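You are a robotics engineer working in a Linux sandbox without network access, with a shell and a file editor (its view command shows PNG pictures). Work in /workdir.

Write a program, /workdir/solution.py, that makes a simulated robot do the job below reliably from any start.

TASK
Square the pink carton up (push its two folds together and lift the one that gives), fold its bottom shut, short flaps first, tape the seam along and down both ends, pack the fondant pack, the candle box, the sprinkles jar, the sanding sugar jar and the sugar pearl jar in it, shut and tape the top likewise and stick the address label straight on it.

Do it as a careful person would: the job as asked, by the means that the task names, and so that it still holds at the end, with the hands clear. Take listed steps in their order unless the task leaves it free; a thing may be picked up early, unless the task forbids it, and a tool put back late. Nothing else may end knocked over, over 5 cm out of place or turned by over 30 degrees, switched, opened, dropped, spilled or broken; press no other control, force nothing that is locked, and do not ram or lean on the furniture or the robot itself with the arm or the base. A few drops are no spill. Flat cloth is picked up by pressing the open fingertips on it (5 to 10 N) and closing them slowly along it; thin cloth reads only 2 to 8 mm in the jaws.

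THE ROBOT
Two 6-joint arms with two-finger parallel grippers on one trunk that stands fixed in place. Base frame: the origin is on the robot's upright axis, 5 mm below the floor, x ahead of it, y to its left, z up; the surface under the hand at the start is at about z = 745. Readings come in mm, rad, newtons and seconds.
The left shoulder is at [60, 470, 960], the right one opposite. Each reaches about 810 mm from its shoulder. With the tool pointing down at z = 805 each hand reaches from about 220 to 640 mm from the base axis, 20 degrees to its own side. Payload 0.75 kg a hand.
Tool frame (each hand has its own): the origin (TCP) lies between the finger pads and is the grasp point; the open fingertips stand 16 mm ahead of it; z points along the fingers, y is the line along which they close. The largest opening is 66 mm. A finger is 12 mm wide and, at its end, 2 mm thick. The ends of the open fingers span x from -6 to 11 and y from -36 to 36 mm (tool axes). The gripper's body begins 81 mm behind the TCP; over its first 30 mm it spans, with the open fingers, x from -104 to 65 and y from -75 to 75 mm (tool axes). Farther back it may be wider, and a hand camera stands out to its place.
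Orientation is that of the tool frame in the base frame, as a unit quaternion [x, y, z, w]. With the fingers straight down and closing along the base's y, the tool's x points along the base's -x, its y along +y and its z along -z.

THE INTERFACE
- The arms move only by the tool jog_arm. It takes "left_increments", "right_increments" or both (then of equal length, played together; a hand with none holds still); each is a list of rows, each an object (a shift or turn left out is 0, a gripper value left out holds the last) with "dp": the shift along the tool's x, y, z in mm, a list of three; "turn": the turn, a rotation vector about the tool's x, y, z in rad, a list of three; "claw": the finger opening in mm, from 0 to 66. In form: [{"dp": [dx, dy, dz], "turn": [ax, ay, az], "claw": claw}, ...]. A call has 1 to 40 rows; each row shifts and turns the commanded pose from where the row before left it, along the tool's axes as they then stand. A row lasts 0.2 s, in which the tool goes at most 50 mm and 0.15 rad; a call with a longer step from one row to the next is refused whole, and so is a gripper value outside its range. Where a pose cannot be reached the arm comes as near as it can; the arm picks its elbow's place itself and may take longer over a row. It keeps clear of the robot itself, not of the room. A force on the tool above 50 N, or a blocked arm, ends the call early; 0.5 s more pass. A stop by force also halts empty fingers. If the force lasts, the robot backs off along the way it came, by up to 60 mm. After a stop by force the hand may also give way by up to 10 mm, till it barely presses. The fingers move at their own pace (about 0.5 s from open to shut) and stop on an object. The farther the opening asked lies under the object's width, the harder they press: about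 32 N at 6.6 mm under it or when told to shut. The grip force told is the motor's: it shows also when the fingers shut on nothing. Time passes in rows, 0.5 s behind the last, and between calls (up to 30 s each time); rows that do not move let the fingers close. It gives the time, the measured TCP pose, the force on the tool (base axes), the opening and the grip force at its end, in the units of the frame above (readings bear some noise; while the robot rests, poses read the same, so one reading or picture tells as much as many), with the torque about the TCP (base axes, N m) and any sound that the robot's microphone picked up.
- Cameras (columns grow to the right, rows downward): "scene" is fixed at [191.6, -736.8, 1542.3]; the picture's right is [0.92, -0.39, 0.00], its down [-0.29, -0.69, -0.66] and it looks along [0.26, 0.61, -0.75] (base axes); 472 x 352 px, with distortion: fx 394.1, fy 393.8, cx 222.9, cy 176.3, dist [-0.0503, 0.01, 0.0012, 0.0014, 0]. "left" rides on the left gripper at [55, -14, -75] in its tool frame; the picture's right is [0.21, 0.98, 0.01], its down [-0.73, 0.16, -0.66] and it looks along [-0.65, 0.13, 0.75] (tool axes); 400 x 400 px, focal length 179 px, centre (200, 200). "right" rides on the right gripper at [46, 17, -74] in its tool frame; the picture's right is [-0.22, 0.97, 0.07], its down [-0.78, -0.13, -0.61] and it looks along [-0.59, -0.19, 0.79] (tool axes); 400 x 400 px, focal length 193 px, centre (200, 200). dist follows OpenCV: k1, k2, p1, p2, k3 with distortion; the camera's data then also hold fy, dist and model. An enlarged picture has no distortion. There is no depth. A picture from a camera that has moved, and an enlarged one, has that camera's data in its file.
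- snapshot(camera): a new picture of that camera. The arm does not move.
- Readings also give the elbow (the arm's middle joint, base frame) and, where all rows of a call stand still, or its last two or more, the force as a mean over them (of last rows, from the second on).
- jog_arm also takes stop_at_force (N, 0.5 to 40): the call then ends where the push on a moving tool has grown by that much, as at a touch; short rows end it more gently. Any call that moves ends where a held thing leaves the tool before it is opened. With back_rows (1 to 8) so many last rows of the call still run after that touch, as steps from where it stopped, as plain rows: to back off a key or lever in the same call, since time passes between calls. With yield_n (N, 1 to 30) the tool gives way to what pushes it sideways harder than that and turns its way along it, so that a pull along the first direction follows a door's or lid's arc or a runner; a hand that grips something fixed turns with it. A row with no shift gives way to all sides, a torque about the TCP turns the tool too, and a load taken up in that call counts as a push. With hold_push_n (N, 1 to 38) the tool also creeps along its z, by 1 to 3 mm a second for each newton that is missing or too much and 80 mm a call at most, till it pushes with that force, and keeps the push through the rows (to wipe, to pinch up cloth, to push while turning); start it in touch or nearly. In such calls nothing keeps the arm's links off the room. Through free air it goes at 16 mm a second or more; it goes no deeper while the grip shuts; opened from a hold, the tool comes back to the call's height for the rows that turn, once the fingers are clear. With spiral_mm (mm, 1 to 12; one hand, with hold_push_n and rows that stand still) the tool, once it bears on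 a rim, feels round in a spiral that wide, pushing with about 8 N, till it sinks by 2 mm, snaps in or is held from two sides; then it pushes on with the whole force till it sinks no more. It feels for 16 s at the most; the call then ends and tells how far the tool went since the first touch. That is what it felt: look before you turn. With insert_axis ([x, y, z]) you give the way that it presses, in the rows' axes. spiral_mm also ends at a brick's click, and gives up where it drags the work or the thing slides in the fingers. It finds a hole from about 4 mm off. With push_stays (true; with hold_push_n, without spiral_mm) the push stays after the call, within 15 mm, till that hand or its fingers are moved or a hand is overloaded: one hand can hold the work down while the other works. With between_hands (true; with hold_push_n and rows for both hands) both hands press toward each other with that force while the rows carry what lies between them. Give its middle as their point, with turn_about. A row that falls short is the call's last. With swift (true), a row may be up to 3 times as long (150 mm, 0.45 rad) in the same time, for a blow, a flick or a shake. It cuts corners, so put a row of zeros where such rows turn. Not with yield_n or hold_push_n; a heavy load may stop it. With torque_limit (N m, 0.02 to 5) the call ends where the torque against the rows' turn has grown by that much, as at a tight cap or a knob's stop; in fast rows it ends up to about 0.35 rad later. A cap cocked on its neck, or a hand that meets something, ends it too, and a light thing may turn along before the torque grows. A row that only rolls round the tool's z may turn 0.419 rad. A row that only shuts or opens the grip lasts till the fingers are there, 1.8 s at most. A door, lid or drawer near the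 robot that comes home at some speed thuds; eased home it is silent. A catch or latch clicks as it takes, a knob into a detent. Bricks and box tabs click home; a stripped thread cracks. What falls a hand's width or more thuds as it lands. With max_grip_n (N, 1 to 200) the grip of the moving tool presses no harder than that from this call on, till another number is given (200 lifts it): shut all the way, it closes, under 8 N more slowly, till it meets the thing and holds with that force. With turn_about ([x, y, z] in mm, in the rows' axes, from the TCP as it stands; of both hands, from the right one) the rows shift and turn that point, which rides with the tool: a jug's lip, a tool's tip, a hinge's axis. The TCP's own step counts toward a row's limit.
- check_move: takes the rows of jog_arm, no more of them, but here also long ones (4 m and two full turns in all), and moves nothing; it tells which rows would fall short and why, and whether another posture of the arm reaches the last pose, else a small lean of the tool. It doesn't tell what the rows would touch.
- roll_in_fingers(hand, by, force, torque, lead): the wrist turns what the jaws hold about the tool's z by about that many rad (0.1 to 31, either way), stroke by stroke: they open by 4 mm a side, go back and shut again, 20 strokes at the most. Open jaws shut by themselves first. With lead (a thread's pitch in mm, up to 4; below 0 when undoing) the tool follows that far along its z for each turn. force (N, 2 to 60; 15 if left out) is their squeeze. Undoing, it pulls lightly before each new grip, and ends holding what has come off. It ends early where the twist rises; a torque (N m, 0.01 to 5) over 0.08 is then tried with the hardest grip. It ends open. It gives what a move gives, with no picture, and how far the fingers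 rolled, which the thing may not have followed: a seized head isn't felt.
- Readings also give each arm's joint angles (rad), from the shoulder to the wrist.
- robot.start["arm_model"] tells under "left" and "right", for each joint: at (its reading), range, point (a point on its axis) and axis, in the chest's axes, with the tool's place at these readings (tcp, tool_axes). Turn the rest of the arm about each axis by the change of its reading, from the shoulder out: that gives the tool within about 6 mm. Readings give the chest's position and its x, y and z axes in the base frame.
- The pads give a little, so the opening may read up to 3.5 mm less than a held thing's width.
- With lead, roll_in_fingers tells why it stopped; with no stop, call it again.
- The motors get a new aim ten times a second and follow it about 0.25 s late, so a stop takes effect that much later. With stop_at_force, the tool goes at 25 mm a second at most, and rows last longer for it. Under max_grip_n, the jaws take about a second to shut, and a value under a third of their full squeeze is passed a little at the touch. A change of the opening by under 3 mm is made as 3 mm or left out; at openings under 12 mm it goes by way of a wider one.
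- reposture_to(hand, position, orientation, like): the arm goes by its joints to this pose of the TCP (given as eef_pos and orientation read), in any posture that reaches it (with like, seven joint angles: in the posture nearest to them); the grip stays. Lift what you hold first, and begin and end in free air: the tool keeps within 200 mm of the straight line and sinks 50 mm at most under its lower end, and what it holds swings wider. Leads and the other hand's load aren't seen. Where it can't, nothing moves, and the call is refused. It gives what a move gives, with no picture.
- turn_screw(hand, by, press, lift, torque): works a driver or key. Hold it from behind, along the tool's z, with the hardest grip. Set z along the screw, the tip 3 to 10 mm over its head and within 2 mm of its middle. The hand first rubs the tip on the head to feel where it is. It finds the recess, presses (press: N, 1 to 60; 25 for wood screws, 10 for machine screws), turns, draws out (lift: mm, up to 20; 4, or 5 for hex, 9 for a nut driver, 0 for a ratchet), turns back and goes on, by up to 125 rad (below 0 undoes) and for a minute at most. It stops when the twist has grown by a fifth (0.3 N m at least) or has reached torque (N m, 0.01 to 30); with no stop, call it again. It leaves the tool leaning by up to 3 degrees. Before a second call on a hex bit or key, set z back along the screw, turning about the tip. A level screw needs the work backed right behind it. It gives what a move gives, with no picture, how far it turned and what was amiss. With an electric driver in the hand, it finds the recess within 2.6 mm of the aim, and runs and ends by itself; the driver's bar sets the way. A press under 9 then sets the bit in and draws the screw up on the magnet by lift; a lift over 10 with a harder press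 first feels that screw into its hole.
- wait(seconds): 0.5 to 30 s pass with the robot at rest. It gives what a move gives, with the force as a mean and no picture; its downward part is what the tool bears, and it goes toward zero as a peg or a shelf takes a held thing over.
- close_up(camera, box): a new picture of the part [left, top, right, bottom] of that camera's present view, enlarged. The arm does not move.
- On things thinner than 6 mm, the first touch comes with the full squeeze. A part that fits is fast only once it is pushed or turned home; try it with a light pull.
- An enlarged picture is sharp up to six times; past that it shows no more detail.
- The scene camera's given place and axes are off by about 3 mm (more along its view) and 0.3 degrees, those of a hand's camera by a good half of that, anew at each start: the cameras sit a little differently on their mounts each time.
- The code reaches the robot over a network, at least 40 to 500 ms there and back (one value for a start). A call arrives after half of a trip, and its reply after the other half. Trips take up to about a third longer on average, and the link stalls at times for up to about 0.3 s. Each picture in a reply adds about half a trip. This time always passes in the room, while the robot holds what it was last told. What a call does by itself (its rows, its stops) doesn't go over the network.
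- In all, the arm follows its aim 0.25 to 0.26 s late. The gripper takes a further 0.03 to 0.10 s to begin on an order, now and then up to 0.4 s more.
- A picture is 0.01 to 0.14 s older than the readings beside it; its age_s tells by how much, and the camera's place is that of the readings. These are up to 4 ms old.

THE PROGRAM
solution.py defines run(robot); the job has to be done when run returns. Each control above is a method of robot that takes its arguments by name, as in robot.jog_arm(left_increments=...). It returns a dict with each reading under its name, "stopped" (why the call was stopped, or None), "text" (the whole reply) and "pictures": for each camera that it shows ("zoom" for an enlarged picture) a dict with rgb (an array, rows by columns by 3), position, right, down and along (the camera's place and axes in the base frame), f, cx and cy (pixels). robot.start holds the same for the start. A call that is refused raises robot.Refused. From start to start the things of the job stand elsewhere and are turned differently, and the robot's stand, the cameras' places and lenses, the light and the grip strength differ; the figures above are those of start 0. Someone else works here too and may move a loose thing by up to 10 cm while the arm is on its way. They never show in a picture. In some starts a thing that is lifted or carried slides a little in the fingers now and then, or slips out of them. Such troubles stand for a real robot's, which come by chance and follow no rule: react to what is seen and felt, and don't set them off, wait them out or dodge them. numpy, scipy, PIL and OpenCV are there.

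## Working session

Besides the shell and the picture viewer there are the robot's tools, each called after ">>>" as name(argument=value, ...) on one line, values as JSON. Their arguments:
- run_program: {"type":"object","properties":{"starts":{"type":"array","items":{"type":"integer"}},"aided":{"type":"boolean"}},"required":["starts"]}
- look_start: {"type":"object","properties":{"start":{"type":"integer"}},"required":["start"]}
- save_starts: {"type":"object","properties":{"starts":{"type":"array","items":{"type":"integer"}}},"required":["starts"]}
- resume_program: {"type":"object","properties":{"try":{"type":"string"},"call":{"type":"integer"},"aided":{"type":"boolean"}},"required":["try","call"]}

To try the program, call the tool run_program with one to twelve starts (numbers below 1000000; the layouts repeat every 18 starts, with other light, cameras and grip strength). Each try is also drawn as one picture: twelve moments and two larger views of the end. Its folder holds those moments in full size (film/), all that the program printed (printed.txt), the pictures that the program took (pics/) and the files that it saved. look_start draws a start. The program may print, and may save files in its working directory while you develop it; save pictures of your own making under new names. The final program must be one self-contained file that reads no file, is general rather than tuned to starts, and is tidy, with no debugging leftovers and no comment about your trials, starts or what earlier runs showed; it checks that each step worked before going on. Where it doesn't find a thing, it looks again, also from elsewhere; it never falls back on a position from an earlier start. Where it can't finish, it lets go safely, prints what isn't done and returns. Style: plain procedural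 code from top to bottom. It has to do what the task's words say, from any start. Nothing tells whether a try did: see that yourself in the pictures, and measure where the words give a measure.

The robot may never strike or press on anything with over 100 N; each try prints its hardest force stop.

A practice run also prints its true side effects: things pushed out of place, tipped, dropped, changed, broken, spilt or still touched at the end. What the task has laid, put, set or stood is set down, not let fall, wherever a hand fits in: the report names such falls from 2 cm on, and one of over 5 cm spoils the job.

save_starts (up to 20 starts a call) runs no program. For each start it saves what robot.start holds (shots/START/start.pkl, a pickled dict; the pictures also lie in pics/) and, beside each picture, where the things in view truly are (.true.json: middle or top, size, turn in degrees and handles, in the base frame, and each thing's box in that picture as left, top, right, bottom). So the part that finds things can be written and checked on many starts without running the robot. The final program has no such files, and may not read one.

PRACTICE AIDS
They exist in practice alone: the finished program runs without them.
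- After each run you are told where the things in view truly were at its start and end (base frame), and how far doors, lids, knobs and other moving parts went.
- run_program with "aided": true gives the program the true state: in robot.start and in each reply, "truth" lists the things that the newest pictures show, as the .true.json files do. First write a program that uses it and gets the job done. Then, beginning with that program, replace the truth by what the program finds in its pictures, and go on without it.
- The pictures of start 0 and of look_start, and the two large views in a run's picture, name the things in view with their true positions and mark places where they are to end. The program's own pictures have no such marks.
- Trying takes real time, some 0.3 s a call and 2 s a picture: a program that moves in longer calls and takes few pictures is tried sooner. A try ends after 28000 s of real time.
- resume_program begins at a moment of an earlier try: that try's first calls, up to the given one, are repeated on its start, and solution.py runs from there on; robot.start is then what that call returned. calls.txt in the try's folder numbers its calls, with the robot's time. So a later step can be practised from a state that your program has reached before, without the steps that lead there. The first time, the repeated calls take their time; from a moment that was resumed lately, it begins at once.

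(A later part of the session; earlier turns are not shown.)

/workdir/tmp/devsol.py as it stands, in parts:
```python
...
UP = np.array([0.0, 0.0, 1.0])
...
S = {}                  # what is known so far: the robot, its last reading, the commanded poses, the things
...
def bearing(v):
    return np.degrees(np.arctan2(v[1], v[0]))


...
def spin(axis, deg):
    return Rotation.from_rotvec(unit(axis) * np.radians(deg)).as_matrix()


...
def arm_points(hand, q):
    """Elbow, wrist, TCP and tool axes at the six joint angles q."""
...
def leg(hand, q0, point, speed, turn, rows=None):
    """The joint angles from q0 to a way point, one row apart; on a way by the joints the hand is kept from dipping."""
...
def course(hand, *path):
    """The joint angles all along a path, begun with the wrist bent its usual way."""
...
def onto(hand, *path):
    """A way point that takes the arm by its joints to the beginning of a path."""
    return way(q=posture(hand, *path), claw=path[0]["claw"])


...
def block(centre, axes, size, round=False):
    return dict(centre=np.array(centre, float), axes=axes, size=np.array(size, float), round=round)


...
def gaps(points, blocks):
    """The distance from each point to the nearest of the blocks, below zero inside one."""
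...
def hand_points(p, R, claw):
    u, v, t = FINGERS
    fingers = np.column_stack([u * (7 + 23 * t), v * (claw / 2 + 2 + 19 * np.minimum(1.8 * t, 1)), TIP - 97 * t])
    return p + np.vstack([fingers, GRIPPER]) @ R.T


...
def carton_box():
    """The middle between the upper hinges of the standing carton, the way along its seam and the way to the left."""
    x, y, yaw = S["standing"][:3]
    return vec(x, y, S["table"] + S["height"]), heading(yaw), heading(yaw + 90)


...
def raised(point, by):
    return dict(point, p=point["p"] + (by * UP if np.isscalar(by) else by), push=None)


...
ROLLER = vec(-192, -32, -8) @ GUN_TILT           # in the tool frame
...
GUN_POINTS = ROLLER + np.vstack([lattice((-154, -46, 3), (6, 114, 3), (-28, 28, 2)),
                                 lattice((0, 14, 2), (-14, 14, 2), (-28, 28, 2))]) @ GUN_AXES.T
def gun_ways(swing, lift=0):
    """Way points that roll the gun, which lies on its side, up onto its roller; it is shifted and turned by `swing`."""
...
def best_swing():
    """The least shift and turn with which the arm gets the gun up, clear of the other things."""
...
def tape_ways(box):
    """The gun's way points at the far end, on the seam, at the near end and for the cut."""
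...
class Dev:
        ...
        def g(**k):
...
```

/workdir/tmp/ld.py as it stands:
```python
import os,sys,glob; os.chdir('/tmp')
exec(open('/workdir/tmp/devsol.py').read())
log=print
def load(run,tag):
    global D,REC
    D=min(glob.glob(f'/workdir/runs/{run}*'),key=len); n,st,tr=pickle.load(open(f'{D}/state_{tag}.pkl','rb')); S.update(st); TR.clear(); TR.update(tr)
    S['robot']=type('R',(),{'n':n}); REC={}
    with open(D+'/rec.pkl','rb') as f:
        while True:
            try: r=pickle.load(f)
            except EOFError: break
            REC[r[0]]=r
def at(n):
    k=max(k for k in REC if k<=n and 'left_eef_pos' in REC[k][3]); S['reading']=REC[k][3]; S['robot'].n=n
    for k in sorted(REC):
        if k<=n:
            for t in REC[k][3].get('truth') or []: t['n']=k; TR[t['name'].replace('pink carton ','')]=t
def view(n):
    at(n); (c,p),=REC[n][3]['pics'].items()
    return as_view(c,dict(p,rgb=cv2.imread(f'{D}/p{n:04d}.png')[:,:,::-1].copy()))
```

View /workdir/runs/171_start149/film.png

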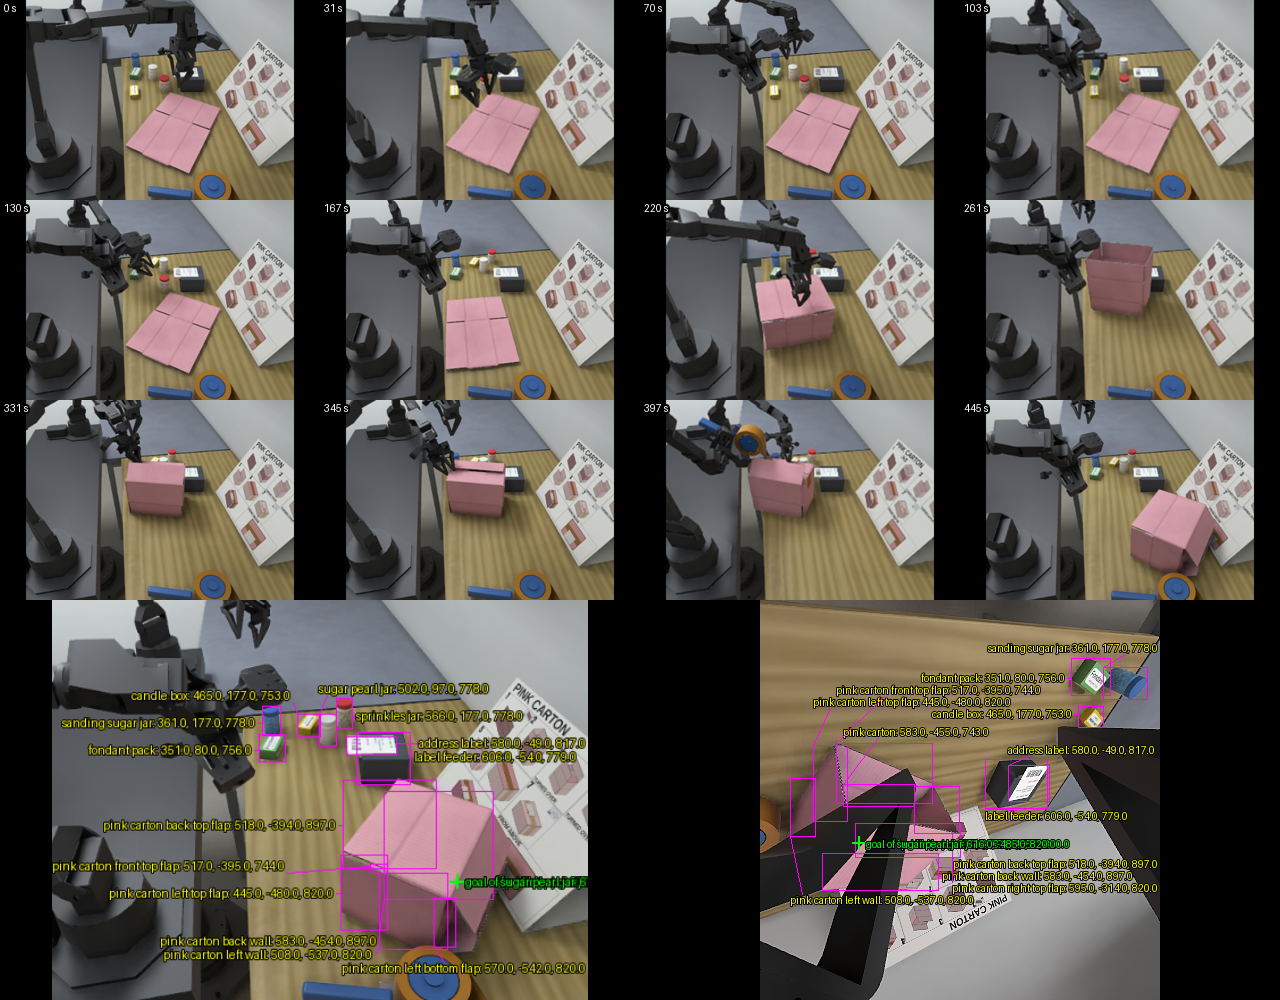

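```bash
cd /workdir && f(){ sed -n '/MARK bshut/,$p' runs/171_start$1/log.txt | grep -E "roller|held gun|MARK|^tape|wall " | sed 's/   */ /g; s/\. /  /g' | cut -c1-150 | head -$2; }; echo 149; f 149 40; echo 150; f 150 32; echo 110; f 110 45
```

```text
149
MARK bshut call 188 t 328.9 12:27:17
[217] held gun [-1.7 -4.1 3.1] err [ 2.3 4.3 -1.4] 12 twist 0.4
Mz -0.07 moved [-1  -0.] roller [139.8 1.2 -32.4] in hand [-7  -4  8.] [ -1  -17.7 0.1] lean -7.2 skew -1.1 cant 0.9
MARK pre call 221 t 366.8 12:28:15
Mz -0.61 moved [-1  -0.] roller [128.5 -5.2 -40.9] in hand [-7  1  5.] [ 1.5 -17.8 -0.8] lean -6.7 skew 0.7 cant 0.8
Mz -1.05 moved [-1  -0.] roller [128  -3  -41.1] in hand [-9  4  7.] [ -1.4 -17.7 -2.1] lean -6.5 skew -2.0 cant 1.1
Mz -0.80 moved [-1  -0.] roller [127.1 -0.9 -31.2] in hand [-9  7  7.] [ -0.8 -17.6 -2.6] lean -6.5 skew -0.6 cant 1.2
Mz -1.10 moved [-1  -0.] roller [126.6 -2.4 -29.1] in hand [-9  11  5.] [ 0.1 -17.7 -3.9] lean -6.6 skew 0.5 cant 1.3
Mz -1.05 moved [-1  -0.] roller [127.3 -3.3 -18.3] in hand [-10  13  6.] [ -0.3 -17.6 -4.5] lean -6.3 skew -0.1 cant 1.9
Mz -1.15 moved [-1  -0.] roller [127.7 -5.5 -16  ] in hand [-9  16  4.] [ 1.5 -17.8 -5  ] lean -6.4 skew 2.0 cant 2.0
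Mz -1.10 moved [-1  -0.] roller [128  -5.9 -6  ] in hand [-10  16  4.] [ 2.3 -17.8 -5  ] lean -6.4 skew 2.7 cant 2.0
Mz 0.03 moved [-1  1.] roller [145.6 -8.7 27.5] in hand [-9  15  5.] [ 1.7 -17.8 -4.7] lean -1.2 skew 0.7 cant 2.0
[238] held gun [-1.7 -5  2.9] err [ 4  -14.9 -0.5] 17 twist -4.4
Mz -0.55 moved [-1  1.] roller [124  -7.1 7.3] in hand [-9  16  5.] [ 2.1 -17.6 -4.7] lean 6.5 skew -0.8 cant 1.1
[241] held gun [-2.5 -5.2 3.5] err [ 2.7 -15.8 0.8] 16 twist -4.4
Mz -1.48 moved [-7  -4.] roller [127.7 -1.5 -10  ] in hand [-17  50  22.] [ 0.8 -12.2 -14.7] lean 16.6 skew -4.9 cant -2.0
Mz -0.03 moved [-48  8.] roller [125.8 17.2 -12.5] in hand [-19  38  27.] [ -2.9 -11.1 -11.8] lean 10.8 skew -0.5 cant -3.0
MARK anchor call 247 t 388.2 12:28:50
Mz -1.02 moved [-63  4.] roller [-53.6 10.5 14.9] in hand [-21  20  20.] [ -1.1 -12.7 -6.1] lean 64.4 skew 9.8 cant -6.1
Mz -0.68 moved [-64  4.] roller [-37.8 9.4 15.5] in hand [-21  21  20.] [ -1.2 -12.8 -6  ] lean 63.4 skew 8.9 cant -6.0
Mz -0.51 moved [-64  4.] roller [-30.9 5.4 14.6] in hand [-21  20  19.] [ -1.2 -13.3 -5.9] lean 63.6 skew 7.5 cant -5.1
Mz 0.55 moved [-64  4.] roller [-22.7 8.6 19.1] in hand [-21  2  23.] [ -2.2 -12.3 -1.2] lean 66.6 skew 6.9 cant -7.1
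Mz 0.57 moved [-64  4.] roller [-15.1 11.8 22.2] in hand [-21  3  23.] [ -1.7 -12.2 -1.3] lean 71.5 skew 8.5 cant -6.1
Mz 0.52 moved [-64  4.] roller [-7.2 11.7 38.6] in hand [-21  2  21.] [ -2  -12.7 -0.9] lean 77.0 skew 8.1 cant -7.2
Mz 0.55 moved [-64  4.] roller [-1.5 12.5 61.9] in hand [-21  2  22.] [ -2.2 -12.5 -0.9] lean 84.1 skew 8.7 cant -8.9
Mz 0.51 moved [-64  4.] roller [ 1.7 13.2 86.7] in hand [-21  2  22.] [ -1.9 -12.5 -0.9] lean 91.8 skew 9.7 cant -9.8
Mz 0.45 moved [-64  4.] roller [ 5.9 10.3 80.9] in hand [-22  2  22.] [ -1.8 -12.3 -0.8] lean 92.9 skew 9.1 cant -9.7
Mz 0.50 moved [-64  4.] roller [ 5.9 9.8 72.4] in hand [-22  2  21.] [ -2  -12.7 -0.8] lean 92.7 skew 8.9 cant -9.8
Mz 0.48 moved [-64  4.] roller [ 6.9 8.3 61  ] in hand [-21  1  22.] [ -1.4 -12.6 -0.6] lean 92.2 skew 8.5 cant -9.0
Mz 0.04 moved [-56  8.] roller [-123.8 8.8 48.9] in hand [-29  11  26.] [ -2.8 -11.2 -4  ] lean 2.6 skew 1.1 cant -7.0
MARK cut call 273 t 417.8 12:29:33
150
MARK bshut call 128 t 243.7 12:26:26
[156] held gun [ 1.8 -1.7 0.3] err [ 5.5 -6.4 3.1] 14 twist -1.1
Mz -0.06 moved [ 6  12.] roller [142.3 -24.8 -38  ] in hand [-5  6  -1.] [ -0.2 -19.7 -0.9] lean -6.4 skew -5.1 cant -0.0
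MARK pre call 159 t 285.1 12:27:20
Mz -0.68 moved [ 5  11.] roller [130.6 -25.2 -47.1] in hand [-5  8  -1.] [ -0.8 -19.6 -1.5] lean -5.7 skew -7.2 cant 0.2
Mz -1.18 moved [ 6  11.] roller [129.3 -27  -46.8] in hand [-5  10  -3.] [ 1.3 -19.6 -1.7] lean -5.7 skew -5.0 cant -0.1
Mz -1.00 moved [ 6  11.] roller [127.6 -25.4 -36.5] in hand [-6  12  -3.] [ 3.1 -19.3 -2.1] lean -5.9 skew -2.2 cant -0.4
Mz -1.16 moved [ 6  11.] roller [130.2 -24.7 -36.2] in hand [-6  16  -1.] [ 2.1 -19.1 -3.2] lean -5.3 skew -3.0 cant -0.2
Mz -1.14 moved [ 6  11.] roller [130  -23.8 -25.2] in hand [-7  16  -1.] [ 1.9 -18.9 -3.4] lean -5.3 skew -3.0 cant -0.2
Mz -1.14 moved [ 6  11.] roller [130  -23.8 -12.2] in hand [-6  16  -1.] [ 1.7 -19  -3.4] lean -5.3 skew -3.0 cant -0.2
Mz 0.13 moved [ 6  11.] roller [139.3 -19.3 23.7] in hand [-8  16  3.] [ -1.4 -18.6 -3.9] lean -1.4 skew -7.0 cant -0.7
[176] held gun [-0.7 -1.3 1.5] err [ 5.7 -16.1 -0.6] 13 twist -3.3
Mz 0.31 moved [ 6  11.] roller [104  -21.4 16.2] in hand [-7  14  -0.] [ -0.9 -19.5 -3.2] lean 4.0 skew -6.8 cant -0.0
[179] held gun [-0  -1.8 0.8] err [ 5.7 -13.9 1.1] 15 twist -2.6
Mz 0.12 moved [ 5  12.] roller [ 51.7 -17.7 16.2] in hand [-6  14  -1.] [ -0.8 -19.7 -3.2] lean 4.0 skew -6.9 cant -0.0
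Mz 0.20 moved [ 6  12.] roller [ 48.3 -18.8 16.4] in hand [-5  12  -2.] [ 1  -19.8 -2.3] lean 3.2 skew -5.0 cant 0.1
MARK anchor call 185 t 311.1 12:27:58
Mz 0.37 moved [ 6  12.] roller [-135.1 -6  -11.2] in hand [-5  7  -2.] [ 1  -19.9 -1.1] lean 57.3 skew -5.7 cant 1.2
Mz 0.54 moved [ 6  12.] roller [-129.2 -4.3 -12.7] in hand [-4  2  -2.] [ 0.5 -20.2 0.5] lean 55.6 skew -5.2 cant 0.9
Mz 0.97 moved [ 5  13.] roller [-130.2 -10.6 -24.5] in hand [-2  -2  -4.] [ -0.2 -20.9 1.5] lean 54.9 skew -6.5 cant 1.0
Mz 1.05 moved [ 5  13.] roller [-128.8 -12.5 -33.9] in hand [-2  -2  -6.] [ -0.5 -21.5 1.3] lean 55.0 skew -7.3 cant 1.0
Mz 1.30 moved [ 5  13.] roller [-130.2 -12  -34.4] in hand [-1  -3  -5.] [ -0.2 -21.3 1.7] lean 54.9 skew -7.2 cant 1.0
Mz 1.16 moved [ 5  13.] roller [-128.9 -12.2 -42  ] in hand [-1  -2  -6.] [ -0.4 -21.4 1.5] lean 55.3 skew -7.2 cant 1.0
Mz 0.01 moved [ 5  13.] roller [-197.1 -5.5 67.6] in hand [ 2  -0  -5.] [ 1.1 -21.3 1.5] lean -1.3 skew -3.6 cant 1.0
MARK cut call 201 t 337.1 12:28:33
[210] wall 1 ..........................
[212] wall -1 ################..........
tape [0.0, 0.0, 0.76, 1.0]
[246] held gun [2  0.8 0.6] err [ 4.5 -2.8 1.8] 14 twist 0.2
Mz -0.11 moved [-0  -1.] roller [147.9 -3.8 -38.9] in hand [-3  4  -1.] [ -1  -20.3 -0.1] lean -7.4 skew -1.0 cant 1.2
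MARK pre call 249 t 421.9 12:29:58
Mz -0.46 moved [-0  -1.] roller [128.2 -3  -45.9] in hand [-2  4  -2.] [ -0.3 -20.3 -0.2] lean -7.4 skew -0.2 cant 1.2
110
MARK bshut call 192 t 405.7 12:28:05
[220] held gun [ 3.8 -2.4 -0.2] err [ 6.7 -2.9 -4.8] 13 twist -0.6
Mz -0.13 moved [-0  0.] roller [144.7 2  -38.4] in hand [-4  1  1.] [ -2.1 -20.8 -0.4] lean -7.4 skew -2.1 cant 1.0
MARK pre call 224 t 456.0 12:29:11
Mz -0.43 moved [-0  0.] roller [127.1 1.8 -45.2] in hand [-2  2  -1.] [ 1.1 -21  0  ] lean -7.6 skew 0.5 cant 0.6
Mz -0.79 moved [-0  0.] roller [126.5 3.5 -45.3] in hand [-4  4  1.] [ -0.1 -20.7 -0.8] lean -7.5 skew -0.3 cant 0.4
Mz -0.71 moved [-0  0.] roller [127.8 6.3 -36.2] in hand [-6  10  3.] [ -2.1 -20.3 -3  ] lean -6.7 skew -2.2 cant 0.8
Mz -0.90 moved [-0  0.] roller [128.3 4.4 -32.9] in hand [-5  16  1.] [ 1.5 -20.1 -3.9] lean -7.0 skew 2.1 cant 0.6
Mz -0.87 moved [-0  0.] roller [128.8 3.6 -24.5] in hand [-7  19  2.] [ 1.1 -20  -5  ] lean -6.3 skew 1.6 cant 0.9
Mz -1.02 moved [-0  0.] roller [128.4 4  -22.9] in hand [-8  23  4.] [ 1.4 -19.2 -6  ] lean -6.9 skew 2.0 cant 0.6
Mz -0.92 moved [-0  0.] roller [127.2 5.3 -21.2] in hand [-9  24  6.] [ -0.1 -18.7 -6.7] lean -7.6 skew 0.5 cant 0.4
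Mz -0.94 moved [-0  0.] roller [128.4 6.5 -19.2] in hand [-10  30  9.] [ -1.6 -17.9 -8.7] lean -7.6 skew -1.0 cant 0.4
Mz -1.09 moved [-0  0.] roller [127.9 4.5 -18.3] in hand [-10  35  9.] [ -0  -17.8 -9.6] lean -8.3 skew 0.5 cant 0.1
Mz -1.03 moved [-0  0.] roller [127.4 3.7 -5.5] in hand [-10  36  10.] [ -1  -17.6 -10.1] lean -8.1 skew -0.4 cant 0.8
Mz 0.23 moved [-0  0.] roller [158.1 23.6 18  ] in hand [-18  26  29.] [ -6.1 -12.7 -7.9] lean 2.4 skew -7.6 cant -4.1
[249] held gun [-1.8 -2.4 9.4] err [ 6.1 -25.5 -0.2] 13 twist -7.4
Mz 0.21 moved [-0  0.] roller [106.6 18.4 17.4] in hand [-20  10  44.] [-4.3 -8.2 -3  ] lean 3.6 skew -5.0 cant -3.9
[252] held gun [-2.3 -2.7 13.3] err [ 5.6 -10.5 -4  ] 13 twist -3.4
Mz 0.28 moved [-0  0.] roller [98.6 11.3 16.8] in hand [-19  3  51.] [-6.2 -6.8 -1  ] lean 1.4 skew -6.9 cant -0.9
[255] held gun [-2  -2  14.4] err [ 4.8 -3.1 -6.7] 14 twist -1.3
Mz 0.27 moved [-0  0.] roller [42.7 5.4 16.9] in hand [-18  3  51.] [-5  -6.5 -0.9] lean 0.9 skew -5.5 cant 0.2
Mz 0.25 moved [-0  0.] roller [40.3 5.1 16.2] in hand [-19  1  50.] [-3.4 -6.4 -0.3] lean 0.3 skew -4.0 cant 0.1
MARK anchor call 261 t 499.6 12:30:09
Mz 0.52 moved [-0  0.] roller [-134.1 0.1 -20  ] in hand [-18  1  52.] [-4.4 -6  -0.2] lean 55.7 skew -2.0 cant -3.0
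Mz 0.51 moved [-0  0.] roller [-127.3 9.2 -20.2] in hand [-18  -5  59.] [-4.3 -4  1.4] lean 53.9 skew -2.1 cant -4.3
Mz 0.81 moved [-0  0.] roller [-127  18.2 -26.7] in hand [-18  -11  71.] [-1.8 -0.3 3.5] lean 51.9 skew 1.6 cant -4.1
Mz 1.03 moved [-0  0.] roller [-128.4 19.2 -23.9] in hand [-17  -15  73.] [-1.3 0.5 4.8] lean 52.8 skew 4.1 cant -4.1
Mz 1.02 moved [-0  -0.] roller [-128.3 19.1 -24.7] in hand [-16  -20  73.] [-1.4 0.4 6.2] lean 52.5 skew 3.9 cant -4.2
Mz 1.01 moved [-0  -0.] roller [-128.3 20.3 -25.7] in hand [-15  -25  75.] [-0.9 1.3 7.9] lean 52.1 skew 4.7 cant -4.0
Mz 1.19 moved [-0  -0.] roller [-128.9 19.9 -25.3] in hand [-14  -30  74.] [-0.9 1  9.1] lean 52.2 skew 4.8 cant -3.9
Mz 0.92 moved [-0  -0.] roller [-129.1 22.2 -35  ] in hand [-13  -30  76.] [-1.5 1.3 9  ] lean 52.7 skew 4.8 cant -4.1
Mz 1.26 moved [-0  -0.] roller [-129.2 23.5 -34.9] in hand [-13  -33  77.] [-1.2 1.5 9.7] lean 53.4 skew 5.5 cant -4.1
Mz 1.07 moved [-0  -0.] roller [-128.7 23.4 -41.4] in hand [-12  -33  76.] [-1.3 1.3 9.9] lean 53.5 skew 5.4 cant -4.2
Mz 1.18 moved [-0  -0.] roller [-128.5 23.4 -41.2] in hand [-12  -34  76.] [-1.2 1.4 10.2] lean 54.0 skew 5.6 cant -4.1
Mz 1.10 moved [-0  -0.] roller [-128.8 24.3 -48.2] in hand [-12  -34  76.] [-1.1 1.5 10.4] lean 54.0 skew 5.6 cant -4.1
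Mz -0.07 moved [-0  -0.] roller [-224.7 27  72.5] in hand [-11  -33  77.] [-1.2 1.2 9.9] lean -9.9 skew -1.5 cant -7.0
MARK cut call 289 t 541.2 12:31:05
[298] wall 1 ###############...........
[300] wall -1 ..........................
tape [1.0, 1.0, 1.0, 0.0]
[333] held gun [ 1.5 1.1 -0.7] err [ 2.9 -1.9 -1.3] 14 twist 0.0
Mz -0.11 moved [ 0  -0.] roller [146.6 -4.1 -36.3] in hand [-2  2  -3.] [ 1.8 -22  0.4] lean -7.4 skew 1.7 cant 1.2
MARK pre call 336 t 635.4 12:32:53
Mz -0.46 moved [ 0  -0.] roller [126.6 -1  -44.4] in hand [-2  2  -3.] [ 0.8 -22.1 -0.1] lean -7.4 skew 0.3 cant 1.2
Mz -0.85 moved [ 0  -0.] roller [128.6 -0.6 -46.5] in hand [-4  8  -2.] [ 1.6 -21.7 -1.9] lean -6.3 skew 1.5 cant 1.0
```

```bash
cd /workdir && cat src/carton.py; for k in 110 125 132 149 150; do echo $k; grep -ohE "tw [0-9.]+ w [0-9.]+|MARK (pre|anchor)" runs/171_start$k/log.txt | head -40 | sed 's/tw //; s/ w /:/' | tr '\n' ' '; echo; grep -m1 "Mz .* moved" runs/171_start$k/log.txt | cut -c1-80; done; sed -n '/MARK bshut/,/MARK pre/p' runs/171_start150/log.txt | cut -c1-200 | head -30
```

```text
# ---------------------------------------------------------------- seeing the carton

FLAPS = ("near", "left", "far", "right")


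def tube_faces(folds, corner=90, open_below=True):
    """The carton about its middle: x along the seam, z along the tube; the upper flaps are folded in as given."""
    side = 76.7 * heading(corner)
    corners = [vec(-111.7, 0, 0) - side, vec(-111.7, 0, 0) + side, vec(111.7, 0, 0) + side, vec(111.7, 0, 0) - side]
    faces = [] if open_below else [corners - 49 * UP]
    for i, fold in enumerate(folds):
        p, q, hinge = corners[i], corners[(i + 1) % 4], (48, 52)[i % 2] * UP
        along = unit(q - p)
        ray, low = 74 * spin(along, fold) @ UP, hinge + (73 if open_below else 1) * UP
        faces += [(p - low, q - low, q + hinge, p + hinge),
                  hinge + np.array([p + 4 * along, q - 4 * along, q - 4 * along + ray, p + 4 * along + ray])]
    return np.array(faces)


def lying_faces(x, y, yaw, corner):
    """The carton lying on a long wall, whose middle is at x, y."""
    faces = tube_faces((0, 0, 0, 0), corner) + 78.2 * heading(corner)
    return faces @ np.array([heading(yaw), UP, heading(yaw + 90)]) + (x, y, S["table"])


def standing_faces(x, y, yaw, corner, *folds):
    return tube_faces(folds, corner, S["height"] > 150) @ spin(UP, yaw).T + (x, y, S["table"] + S["height"] - 50.5)


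def match_carton(shape, first, spread):
    """Fit shape(numbers) to the pink in new pictures. Gives the numbers, and whether they fit well."""
    views, first, spread = [snap(camera) for camera in HANDS + ("scene",)], np.array(first, float), np.array(spread, float)
    maps = [pink(view, 0.05) for view in views]
    gains = [np.nan_to_num(shown - 0.4) / (covered(view, shape(*first)).sum() + 3000) for view, shown in zip(views, maps)]

    def overlap(numbers):
        faces = shape(*numbers)
        return sum(gain[covered(view, faces) > 0].sum() for view, gain in zip(views, gains))

    def scene(numbers):
        faces = shape(*numbers)
        return [(view, faces) for view in views]

    nudges = np.pad(lattice((-1, 1, 3), (-1, 1, 3), (-0.6, 0.6, 3)), ((0, 0), (0, len(first) - 3)))
    fits = []
    for steps in ((20, 12, 8, 5), (80, 50, 35, 20, 20, 12, 12, 8, 5)):
        numbers = first
        for step in steps:
            numbers = max(numbers + step * nudges, key=overlap)
        for fold in np.eye(len(first))[4:]:
            merits = {by: overlap(numbers + by * fold) - abs(by) / 8000 - (abs(numbers @ fold + by) > 95) for by in range(-130, 91, 10)}
            numbers = numbers + fold * max(merits, key=merits.get)
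        numbers = fit(scene, numbers, spread, maps, (8, 6, 4, 3, 2))[0]
        inside, around = agreement(views, maps, shape(*numbers))
        carton_log(shape, numbers, views, inside, around, '')
        fits.append((numbers, inside > 0.45 and around < 0.1, inside - around))
        if fits[0][1] and np.linalg.norm((numbers - first)[:2]) < 30:
            break
    return max(fits, key=lambda one: one[1:])[:2]


def stand_back(hands=HANDS):
    """Take the hands up and aside, to where their cameras see the work place."""
    places = {"left": vec(330, 290 if S["carton blocks"] else 130, 290), "right": vec(260, -380, 300)}
    travel(**{hand: onto(hand, looking(places[hand] + S["table"] * UP, S["work"] + vec(0, -30, 60), 0)) for hand in hands})


def see_flat_carton():
    S["flat"], found = match_carton(lambda *numbers: flat_faces(*numbers, S["table"]), S["flat"], (12, 12, 5))
    if not found:
        raise Failed("the flat carton is not to be seen")


def carton_box():
    """The middle between the upper hinges of the standing carton, the way along its seam and the way to the left."""
    x, y, yaw = S["standing"][:3]
    return vec(x, y, S["table"] + S["height"]), heading(yaw), heading(yaw + 90)


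def locate_carton():
    S["standing"], found = match_carton(standing_faces, np.r_[S["standing"][:3], 90, S["folds"]], (12, 12, 5, 3, 5, 5, 5, 5))
    if not found:
        raise Failed("the carton does not stand as it should")
    return carton_box()


def see_carton():
    top = carton_box()[0]
    travel(right=onto("right", looking(top + (-90, -60, 225), top, 0)))
    return locate_carton()
110
MARK pre 0.00:21.8 0.00:21.9 0.00:22.2 0.47:22.7 0.47:22.7 0.82:23.2 1.02:23.4 1.34:23.7 1.66:24.2 1.66:24.2 MARK anchor 0.00:22.2 0.00:22.6 0.37:22.7 0.54:23.0 0.72:23.5 0.92:23.8 0.92:23.7 1.24:24.0 1.24:23.8 1.39:24.0 1.39:24.0 MARK pre 0.00:21.9 0.00:22.1 0.00:22.2 0.63:22.7 0.63:22.9 1.11:23.7 1.47:23.8 1.88:24.3 2.19:25.0 2.19:25.1 2.35:25.1 MARK anchor 0.00:22.6 0.00:22.6 0.42:23.0 0.64:23.4 
Mz -0.13 moved [-0.  0.]   roller [144.7   2.  -38.4] in hand [-4.  1.  1.] [ -2
125
MARK pre 0.00:21.8 0.00:22.0 0.42:22.7 0.42:22.7 1.16:23.5 1.16:23.5 1.51:24.2 1.80:24.6 2.01:24.6 2.21:25.1 2.38:25.3 2.38:25.3 2.62:25.3 MARK anchor 0.00:22.2 0.00:22.2 0.28:22.7 0.49:23.1 0.49:23.1 0.97:23.8 1.15:24.2 1.15:24.2 1.15:24.2 1.67:24.6 
Mz -0.09 moved [-0. -1.]   roller [146.5  -2.4 -36.1] in hand [-1.  2.  5.] [ -0
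132
MARK pre 0.00:21.8 0.00:22.3 0.48:23.2 1.04:23.9 1.04:24.1 1.77:24.9 1.77:25.1 2.14:25.5 2.14:25.8 MARK anchor 0.00:21.8 0.00:22.4 0.40:23.4 0.84:23.5 1.24:24.1 1.56:24.9 1.79:25.2 2.02:25.6 2.02:25.6 2.82:26.7 2.82:26.7 2.82:26.7 3.60:27.9 
Mz -0.11 moved [3. 6.]   roller [141.4 -17.9 -37.4] in hand [-5. -0.  7.] [ -0.3
149
MARK pre 0.00:21.7 0.00:21.8 0.00:21.8 0.38:22.3 0.38:22.3 0.52:22.6 0.52:22.4 MARK anchor 0.00:22.8 0.00:22.8 1.69:21.8 2.60:21.7 3.61:21.7 4.85:21.7 6.25:21.7 6.25:21.7 6.25:21.7 6.25:21.7 
Mz -0.07 moved [-1. -0.]   roller [139.8   1.2 -32.4] in hand [-7. -4.  8.] [ -1
150
MARK pre 0.00:21.8 0.00:21.8 0.00:22.0 0.18:22.1 0.18:22.1 0.18:22.1 MARK anchor 0.00:21.8 0.00:21.8 0.00:21.8 0.13:21.8 0.13:21.8 MARK pre 0.00:21.8 0.00:21.8 0.00:21.8 0.54:22.0 0.54:22.0 0.68:22.1 0.68:22.1 MARK anchor 0.00:21.8 0.00:21.8 0.00:21.8 0.20:22.0 0.20:22.0 
Mz -0.06 moved [ 6. 12.]   roller [142.3 -24.8 -38. ] in hand [-5.  6. -1.] [ -0
MARK bshut call 128 t 243.7 12:26:26
END ok
[132] carton [ 415. -170.  -19.   91.   86.   90.   90.   54.] err [ 1.6  1.8 -0.5] 92 in 0.88 out 0.00 
[132]  TRUE bbf=90 fbf=53 lbf=90 rbf=90 btf=-2 ftf=10 ltf=-0 bw=88 lw=92 carton:[ 395 -247  864] y-18 t90
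[137] carton [ 415. -171.  -18.   92.   86.   91.   90.   91.] err [ 1.  -0.1 -0.3] 92 in 0.93 out 0.03 
[137]  TRUE bbf=90 fbf=90 lbf=90 rbf=90 btf=-1 ftf=9 ltf=-0 bw=88 lw=92 rw=92 carton:[ 396 -246  864] y-18 t90
[140] hold t=257.7 | l p[ 312 -118  904] e[ 1  1 -1] F[ 0  0 14] M[-6 -3 -2] w66.1 | r p[ 425 -167  932] e[0 2 0] F[ 4  2 22] M[-4  5  0] w65.5
[142]  TRUE bbf=90 fbf=90 lbf=90 rbf=90 btf=-0 ltf=-0 bw=88 lw=92 rw=92 carton:[ 397 -245  864] y-18 t90
[147] carton [ 415. -169.  -18.   92.   90.   86.   90.   91.] err [ 0.1  1.4 -0. ] 92 in 0.91 out 0.00 
[147]  TRUE bbf=90 fbf=90 lbf=90 rbf=90 ftf=8 ltf=-0 bw=88 lw=92 carton:[ 397 -244  864] y-18 t90
swing 52.42598208749075 [  0. 150. -75.]
[151] seen gun [ 516. -490.   30.] err [-1.   0.5  0. ] sc 0.77 [0.1 0.1] gun 0.88 0.00
[153] gun t=272.3 | r p[ 554 -467  760] e[-1 -1  0] F[9 0 6] M[0 3 0] w21.8
[156] held gun [ 1.8 -1.7  0.3] err [ 5.5 -6.4  3.1] 14 twist -1.1
[159]  TRUE bbf=90 fbf=90 lbf=90 rbf=90 ltf=-0 bw=88 lw=92 carton:[ 412 -235  865] y-13 t90
Mz -0.06 moved [ 6. 12.]   roller [142.3 -24.8 -38. ] in hand [-5.  6. -1.] [ -0.2 -19.7  -0.9] lean -6.4 skew -5.1 cant -0.0
MARK pre call 159 t 285.1 12:27:20
```

```bash
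cd /workdir && sed -n '/^def way(/,$p' src/base.py; grep -n "def onto" -A22 src/*.py | grep -v base.py | head -40
```

```text
def way(p=None, R=None, claw=None, push=None, q=None):
    """A way point: reached along a line, or with all joints turning evenly if they are given.

    `push` is the force that the hand is to press with there, with or without a torque about the TCP."""
    return dict(p=p, R=R, claw=claw, push=None if push is None else np.r_[push, 0, 0, 0][:6], q=q)


def within_reach(hand, p, R):
    """A pose, drawn in if it lies just beyond the stretched arm, and steeper if the left gripper comes near the platform."""
    for _ in range(12):
        if hand == "right" or p[0] > 400 or R[0, 2] < 0.4 or gaps(p + GRIPPER @ R.T, [PLATFORM]).min() > 14:
            break
        tip, R = p + TIP * R[:, 2], spin(vec(0, 1, 0), 1) @ R
        p = tip - TIP * R[:, 2]
    wrist = p - HAND * R[:, 2] - vec(60, 470 * SIDE[hand], 960) - S["base"][hand]
    return p - np.clip(np.linalg.norm(wrist) - 600, 0, 25) * unit(wrist), R


def lowest(hand, q):
    return hand_points(*arm_points(hand, q)[2:], 66)[:, 2].min()


def leg(hand, q0, point, speed, turn, rows=None):
    """The joint angles from q0 to a way point, one row apart; on a way by the joints the hand is kept from dipping."""
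    p0, R0 = arm_points(hand, q0)[2:]
    if point["q"] is not None:
        change = point["q"] - q0
        rates = [jacobian(hand, q0 + t * change) @ change for t in np.linspace(0, 1, 5)]
        need = max(max(np.linalg.norm(r[:3]) * 5000 / speed, np.linalg.norm(r[3:]) / turn) for r in rates)
        rows = rows or int(max(need, np.abs(change).max() / 0.2)) + 1
        steps, floor = [q0 + change * k / rows for k in range(1, rows + 1)], min(lowest(hand, q0), lowest(hand, point["q"]))
        for q in steps:
            p = arm_points(hand, q)[2]
            q[1] -= max(floor - 3 - lowest(hand, q), 0) / np.hypot(p[0] - 60, p[1] - 470 * SIDE[hand])
        return steps
    shift = np.zeros(3) if point["p"] is None else point["p"] - p0
    twist = np.zeros(3) if point["R"] is None else rotvec(R0.T @ point["R"])
    rows = rows or int(max(np.linalg.norm(shift) * 5 / speed, np.linalg.norm(twist) / turn)) + 1
    out = [q0]
    for k in range(1, rows + 1):
        out.append(joints_for(hand, *within_reach(hand, p0 + shift * k / rows, R0 @ rotmat(twist * k / rows)), out[-1]))
        if joint_room(out[-1]) < 0:
            raise Failed(f"the {hand} arm does not reach {np.round(p0 + shift * k / rows)}")
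    return out[1:]


def ordered(hand, q, lead):
    """The pose to command so that the motors aim `lead` beyond the true joint angles q."""
    return arm_points(hand, np.clip(q + lead - S["offset"][hand], LOW + 0.01, HIGH - 0.01))[2:]


def lead_for(hand, q, push):
    """How far the motors must aim beyond the joint angles q for the hand to press with that force and torque."""
    J = jacobian(hand, q)
    lead = J.T @ push / STIFFNESS
    return lead / max(1.0, 1000 * np.linalg.norm(J[:3] @ lead) / (0.7 * LONGEST_LEAD))


def strain(hand):
    return np.linalg.norm(S["command"][hand][0] - read_pose(hand)[0])


def state_of(hand):
    return np.array([S[key][hand] for key in STATE])


def plan_rows(paths, speed, turn):
    """For each hand its rows, the hands in time with each other.

    A row holds the joint angles, the motors' lead, the part of it that is a push, the way that each joint last
    turned (its friction acts against that), and the opening."""
    plan = {hand: [(state_of(hand), None)] for hand in paths}
    for i in range(max(len(path) for path in paths.values())):
        points = {hand: path[min(i, len(path) - 1)] for hand, path in paths.items()}
        rows = max(len(leg(hand, plan[hand][-1][0][0], point, speed, turn)) for hand, point in points.items())
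        for hand, point in points.items():
            q0, _, push0, sense = plan[hand][-1][0]
            steps = leg(hand, q0, point, speed, turn, rows)
            push1 = 0 if point["push"] is None else lead_for(hand, steps[-1], point["push"])
            for k, (before, q) in enumerate(zip([q0] + steps, steps)):
                sense = np.clip(sense + (q - before) / 0.003, -1, 1)
                push = push0 + (push1 - push0) * (k + 1) / rows
                plan[hand].append((np.array([q, S["trim"][hand] + FRICTION * sense + push, push, sense]), point["claw"]))
    return {hand: rows[1:] for hand, rows in plan.items()}


def short_rows(plan):
    """The same plan, with rows that are too long for the robot split up."""
    fine, last = {hand: [] for hand in plan}, {hand: state_of(hand) for hand in plan}
    for rows in zip(*plan.values()):
        parts = 1
        for hand, (state, _) in zip(plan, rows):
            (p0, R0), (p1, R1) = ordered(hand, *last[hand][:2]), ordered(hand, *state[:2])
            parts = max(parts, 1 + int(max(np.linalg.norm(p1 - p0) / 45, np.linalg.norm(rotvec(R0.T @ R1)) / 0.135,
                                           np.abs(state[0] - last[hand][0]).max() / 0.25)))
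        for hand, (state, claw) in zip(plan, rows):
            fine[hand] += [(last[hand] + (state - last[hand]) * (k + 1) / parts, claw) for k in range(parts)]
            last[hand] = state
    return fine


def play(plan, options):
    """Send planned rows to the robot. Gives why they were stopped, or None, and the commanded poses on the way."""
    orders, passed = {}, {}
    for hand, rows in plan.items():
        passed[hand] = [S["command"][hand]] + [ordered(hand, *state[:2]) for state, _ in rows]
        orders[hand + "_increments"] = [
            {"dp": (R0.T @ (p1 - p0)).tolist(), "turn": rotvec(R0.T @ R1).tolist(),
             **({} if claw is None else {"claw": float(claw)})}
            for (p0, R0), (p1, R1), (_, claw) in zip(passed[hand], passed[hand][1:], rows)]
    S["reading"] = S["robot"].jog_arm(**orders, **options)
    S["heard"] += S["reading"].get("heard") or ""
    short = [float(mm) for mm in re.findall(r"short by ([\d.]+) mm", S["reading"]["text"])]
    S["astray"].update(plan if short else ())
    off = max(np.linalg.norm(pose(hand)[0] - arm_points(hand, rows[-1][0][0])[2]) for hand, rows in plan.items())
    return S["reading"]["stopped"] or ("out of reach" if min(sum(short), off) > 15 else None), passed


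def move(left=None, right=None, speed=150, turn=0.12, **options):
    """Take the hands through way points. The move goes on when something that lay between the fingers leaves them."""
    paths = {hand: [path] if isinstance(path, dict) else path for hand, path in zip(HANDS, (left, right)) if path}
    plan, restarts, S["heard"] = plan_rows(paths, speed, turn), 0, ""
    while any(plan.values()):
        plan = short_rows(plan)
        part = {hand: rows[:40] for hand, rows in plan.items()}
        stopped, passed = play(part, options)
        if S["held"] and S["held"][0] == "gun" and opening("right") < 8:
            stopped, S["held"], S["gun fell"] = "left without the tape gun", None, True
        if stopped and "left the tool" in stopped and restarts < 12:
            restarts += 1
            row = re.search(r"row (\d+)", stopped)
            count = len(next(iter(plan.values())))
            done = min(int(row[1]) if row else 40, 40, count - 1)
            plan = {hand: plan.get(hand, [(state_of(hand), None)] * count)[done:] for hand in HANDS}
            for hand in HANDS:
                take_stock(hand)
        elif stopped:
            for hand in part if "row's line" in stopped else HANDS:
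                take_stock(hand, passed[hand] if "row's line" in stopped else None)
            raise Stopped("a hand was " + stopped)
        else:
            for hand, rows in part.items():
                S["command"][hand] = passed[hand][-1]
                for key, value in zip(STATE, rows[-1][0]):
                    S[key][hand] = value
            plan = {hand: rows[40:] for hand, rows in plan.items()}
            for hand in HANDS if max(map(strain, HANDS)) > LONGEST_LEAD else ():
                take_stock(hand)


def press_on(hand, path, **options):
    """A move that may well be stopped by what the hand meets. Tells whether it was."""
    try:
        move(**{hand: path}, **options)
    except Stopped:
        restate(hand)
        return True
    return False


def travel(left=None, right=None, speed=200, turn=0.12):
    """Move through free air, and learn from where the hands come to rest how much the joints sag there."""
    move(left, right, speed, turn)
    for hand, path in zip(HANDS, (left, right)):
        behind = np.abs(S["aim"][hand] + S["lead"][hand] - joints(hand))
        if path and (hand in S["astray"] or (behind > SAG + vec(0, 0.025, 0, 0, 0, 0)).any()):
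            restate(hand)
        if path:
            short = S["aim"][hand] - joints(hand)
            S["trim"][hand] = np.clip(S["trim"][hand] + 0.8 * short, -SAG, SAG)
            S["aim"][hand], S["lead"][hand] = joints(hand), S["lead"][hand] + short


def restate(hand):
    """Give the robot the commanded pose outright: rows only add to it, and it is changed unasked near the robot."""
    p, R = S["command"][hand]
    before = S["aim"][hand] + S["lead"][hand] - joints(hand) #dev
    try:
        S["reading"] = S["robot"].reposture_to(hand=hand, position=(p - S["base"][hand]).tolist(),
                                               orientation=Rotation.from_matrix(R).as_quat().tolist(),
                                               like=list(S["reading"][hand + "_joint angles"]))
        S["astray"].discard(hand)
    except S["robot"].Refused as e:
        log('refused', e)
    log(f"[{S['robot'].n}] restate", hand, (1000 * before).astype(int), (1000 * (S["aim"][hand] + S["lead"][hand] - joints(hand))).astype(int))


def take_stock(hand, line=None):
    """Note where a stop has left the commanded pose: on the rows' line as far as the tool got, or else at the tool."""
    p, R = read_pose(hand)
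    places = [] if line else [(p, R)]
    for (p0, R0), (p1, R1) in zip(line, line[1:]) if line else []:
        t = np.clip(np.dot(p - p0, p1 - p0) / max(np.dot(p1 - p0, p1 - p0), 1e-9), 0, 1)
        places.append((p0 + t * (p1 - p0), R0 @ rotmat(t * rotvec(R0.T @ R1))))
    S["command"][hand] = min(places, key=lambda place: np.linalg.norm(place[0] - p))
    q = joints_for(hand, *S["command"][hand], joints(hand) - S["offset"][hand])
    S["aim"][hand] = joints(hand)
    S["lead"][hand] = np.zeros(6) if q is None else q + S["offset"][hand] - joints(hand)
    S["push"][hand], S["sense"][hand] = np.zeros(6), np.zeros(6)


def course(hand, *path):
    """The joint angles all along a path, begun with the wrist bent its usual way."""
    steps = [joints_for(hand, *within_reach(hand, path[0]["p"], path[0]["R"]), vec(0, 0, 1.5, 0, 1.5, 0))]
    if steps[0] is not None and steps[0][4] < 0:
        steps[0] = wrap(steps[0] * vec(1, 1, 1, 1, -1, 1) + np.pi * vec(0, 0, 0, 1, 0, 1), 2 * np.pi)
    if joint_room(steps[0]) < 0:
        raise Failed(f"the {hand} arm does not reach {np.round(path[0]['p'])}")
    for point in path[1:]:
        steps += leg(hand, steps[-1], point, 150, 0.12)
    return np.array(steps)


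def posture(hand, *path):
    return course(hand, *path)[0]


def onto(hand, *path):
    """A way point that takes the arm by its joints to the beginning of a path."""
    return way(q=posture(hand, *path), claw=path[0]["claw"])


def begin(robot, reading):
    S.clear()
    S.update(robot=robot, reading=reading, held=None, astray=set(), command={}, base={hand: np.zeros(3) for hand in HANDS})
    for key in STATE + ("trim", "offset"):
        S[key] = {hand: np.zeros(6) for hand in HANDS}
    for hand in HANDS:
        take_stock(hand)
        restate(hand)
```

```bash
cd /workdir && cp solution.py tmp/devsol.py && cat > tmp/sw.py <<'EOF'
exec(open('/workdir/tmp/ld.py').read())
np.set_printoptions(precision=0,suppress=True,linewidth=160)
for run in sys.argv[1:]:
    load(run,'bshut'); box=C,a,m=carton_box(); B=[block(C-S['height']/2*UP,spin(UP,bearing(a)),(226,156,S['height']))]
    print(run,C,bearing(a),S['work'],S['yaw'],S['seen']['gun'])
    ways=gun_ways(best_swing()); qs=list(course('right',*ways,raised(ways[-1],115))); n=len(qs)
    qs+=leg('right',qs[-1],onto('right',raised(tape_ways(box)[0][0],30*UP-130*m)),200,.12)
    for i,q in enumerate(qs):
        p,R=arm_points('right',q)[2:]; P=p+GUN_POINTS@R.T; g=gaps(P,B)
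        if i%2==0: print(i,'lift' if i<n else 'go','gap %.0f hand %.0f leaflet %.0f'%(g.min(),gaps(hand_points(p,R,20),B).min(),gaps(P,[S['things']['leaflet']]).min()),np.array([a,m,UP])@(P[g.argmin()]-C),'roller',np.array([a,m,UP])@(p+R@ROLLER-C))
EOF
python3 tmp/sw.py 171_start150
```

```text
171_start150 [ 415. -173.  913.] -17.198837638261292 [ 415. -165.  738.] -15.0 [ 517. -491.   30.  128.   20.   44.]
swing 52.42598208749075 [  0. 150. -75.]
0 lift gap 109 hand 115 leaflet 87 [ 187. -157. -172.] roller [ 376. -121. -144.]
2 lift gap 99 hand 117 leaflet 71 [ 194. -134. -148.] roller [ 388. -131. -142.]
4 lift gap 97 hand 118 leaflet 63 [ 204. -114. -124.] roller [ 394. -142. -144.]
6 lift gap 103 hand 123 leaflet 62 [ 213.  -99. -105.] roller [ 396. -152. -143.]
8 lift gap 111 hand 112 leaflet 64 [223. -88. -87.] roller [ 392. -163. -145.]
10 lift gap 120 hand 98 leaflet 71 [233. -81. -70.] roller [ 386. -172. -147.]
12 lift gap 125 hand 86 leaflet 82 [ 232. -115.  -93.] roller [ 376. -180. -148.]
14 lift gap 120 hand 77 leaflet 95 [ 217. -139. -124.] roller [ 363. -186. -152.]
16 lift gap 109 hand 66 leaflet 112 [ 212. -123. -119.] roller [ 348. -191. -154.]
18 lift gap 98 hand 56 leaflet 130 [ 207. -108. -114.] roller [ 330. -193. -158.]
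20 lift gap 93 hand 51 leaflet 134 [ 204.  -97. -103.] roller [ 316. -189. -163.]
22 lift gap 90 hand 49 leaflet 128 [203. -91. -87.] roller [ 306. -177. -167.]
24 lift gap 81 hand 45 leaflet 121 [ 172. -134.  -58.] roller [ 286. -163. -161.]
26 lift gap 81 hand 55 leaflet 134 [ 172. -134.   -0.] roller [ 286. -163. -103.]
28 lift gap 99 hand 78 leaflet 152 [ 172. -134.   57.] roller [ 286. -163.  -46.]
30 go gap 110 hand 84 leaflet 145 [195. -85.  74.] roller [ 266. -147.  -51.]
32 go gap 109 hand 100 leaflet 150 [212. -95.  43.] roller [ 240. -135.  -49.]
34 go gap 92 hand 124 leaflet 166 [203. -97. -44.] roller [ 210. -128.  -40.]
36 go gap 57 hand 118 leaflet 168 [166. -97. -25.] roller [ 177. -126.  -24.]
38 go gap 30 hand 121 leaflet 181 [ 128. -104.  -13.] roller [ 144. -132.   -1.]
```

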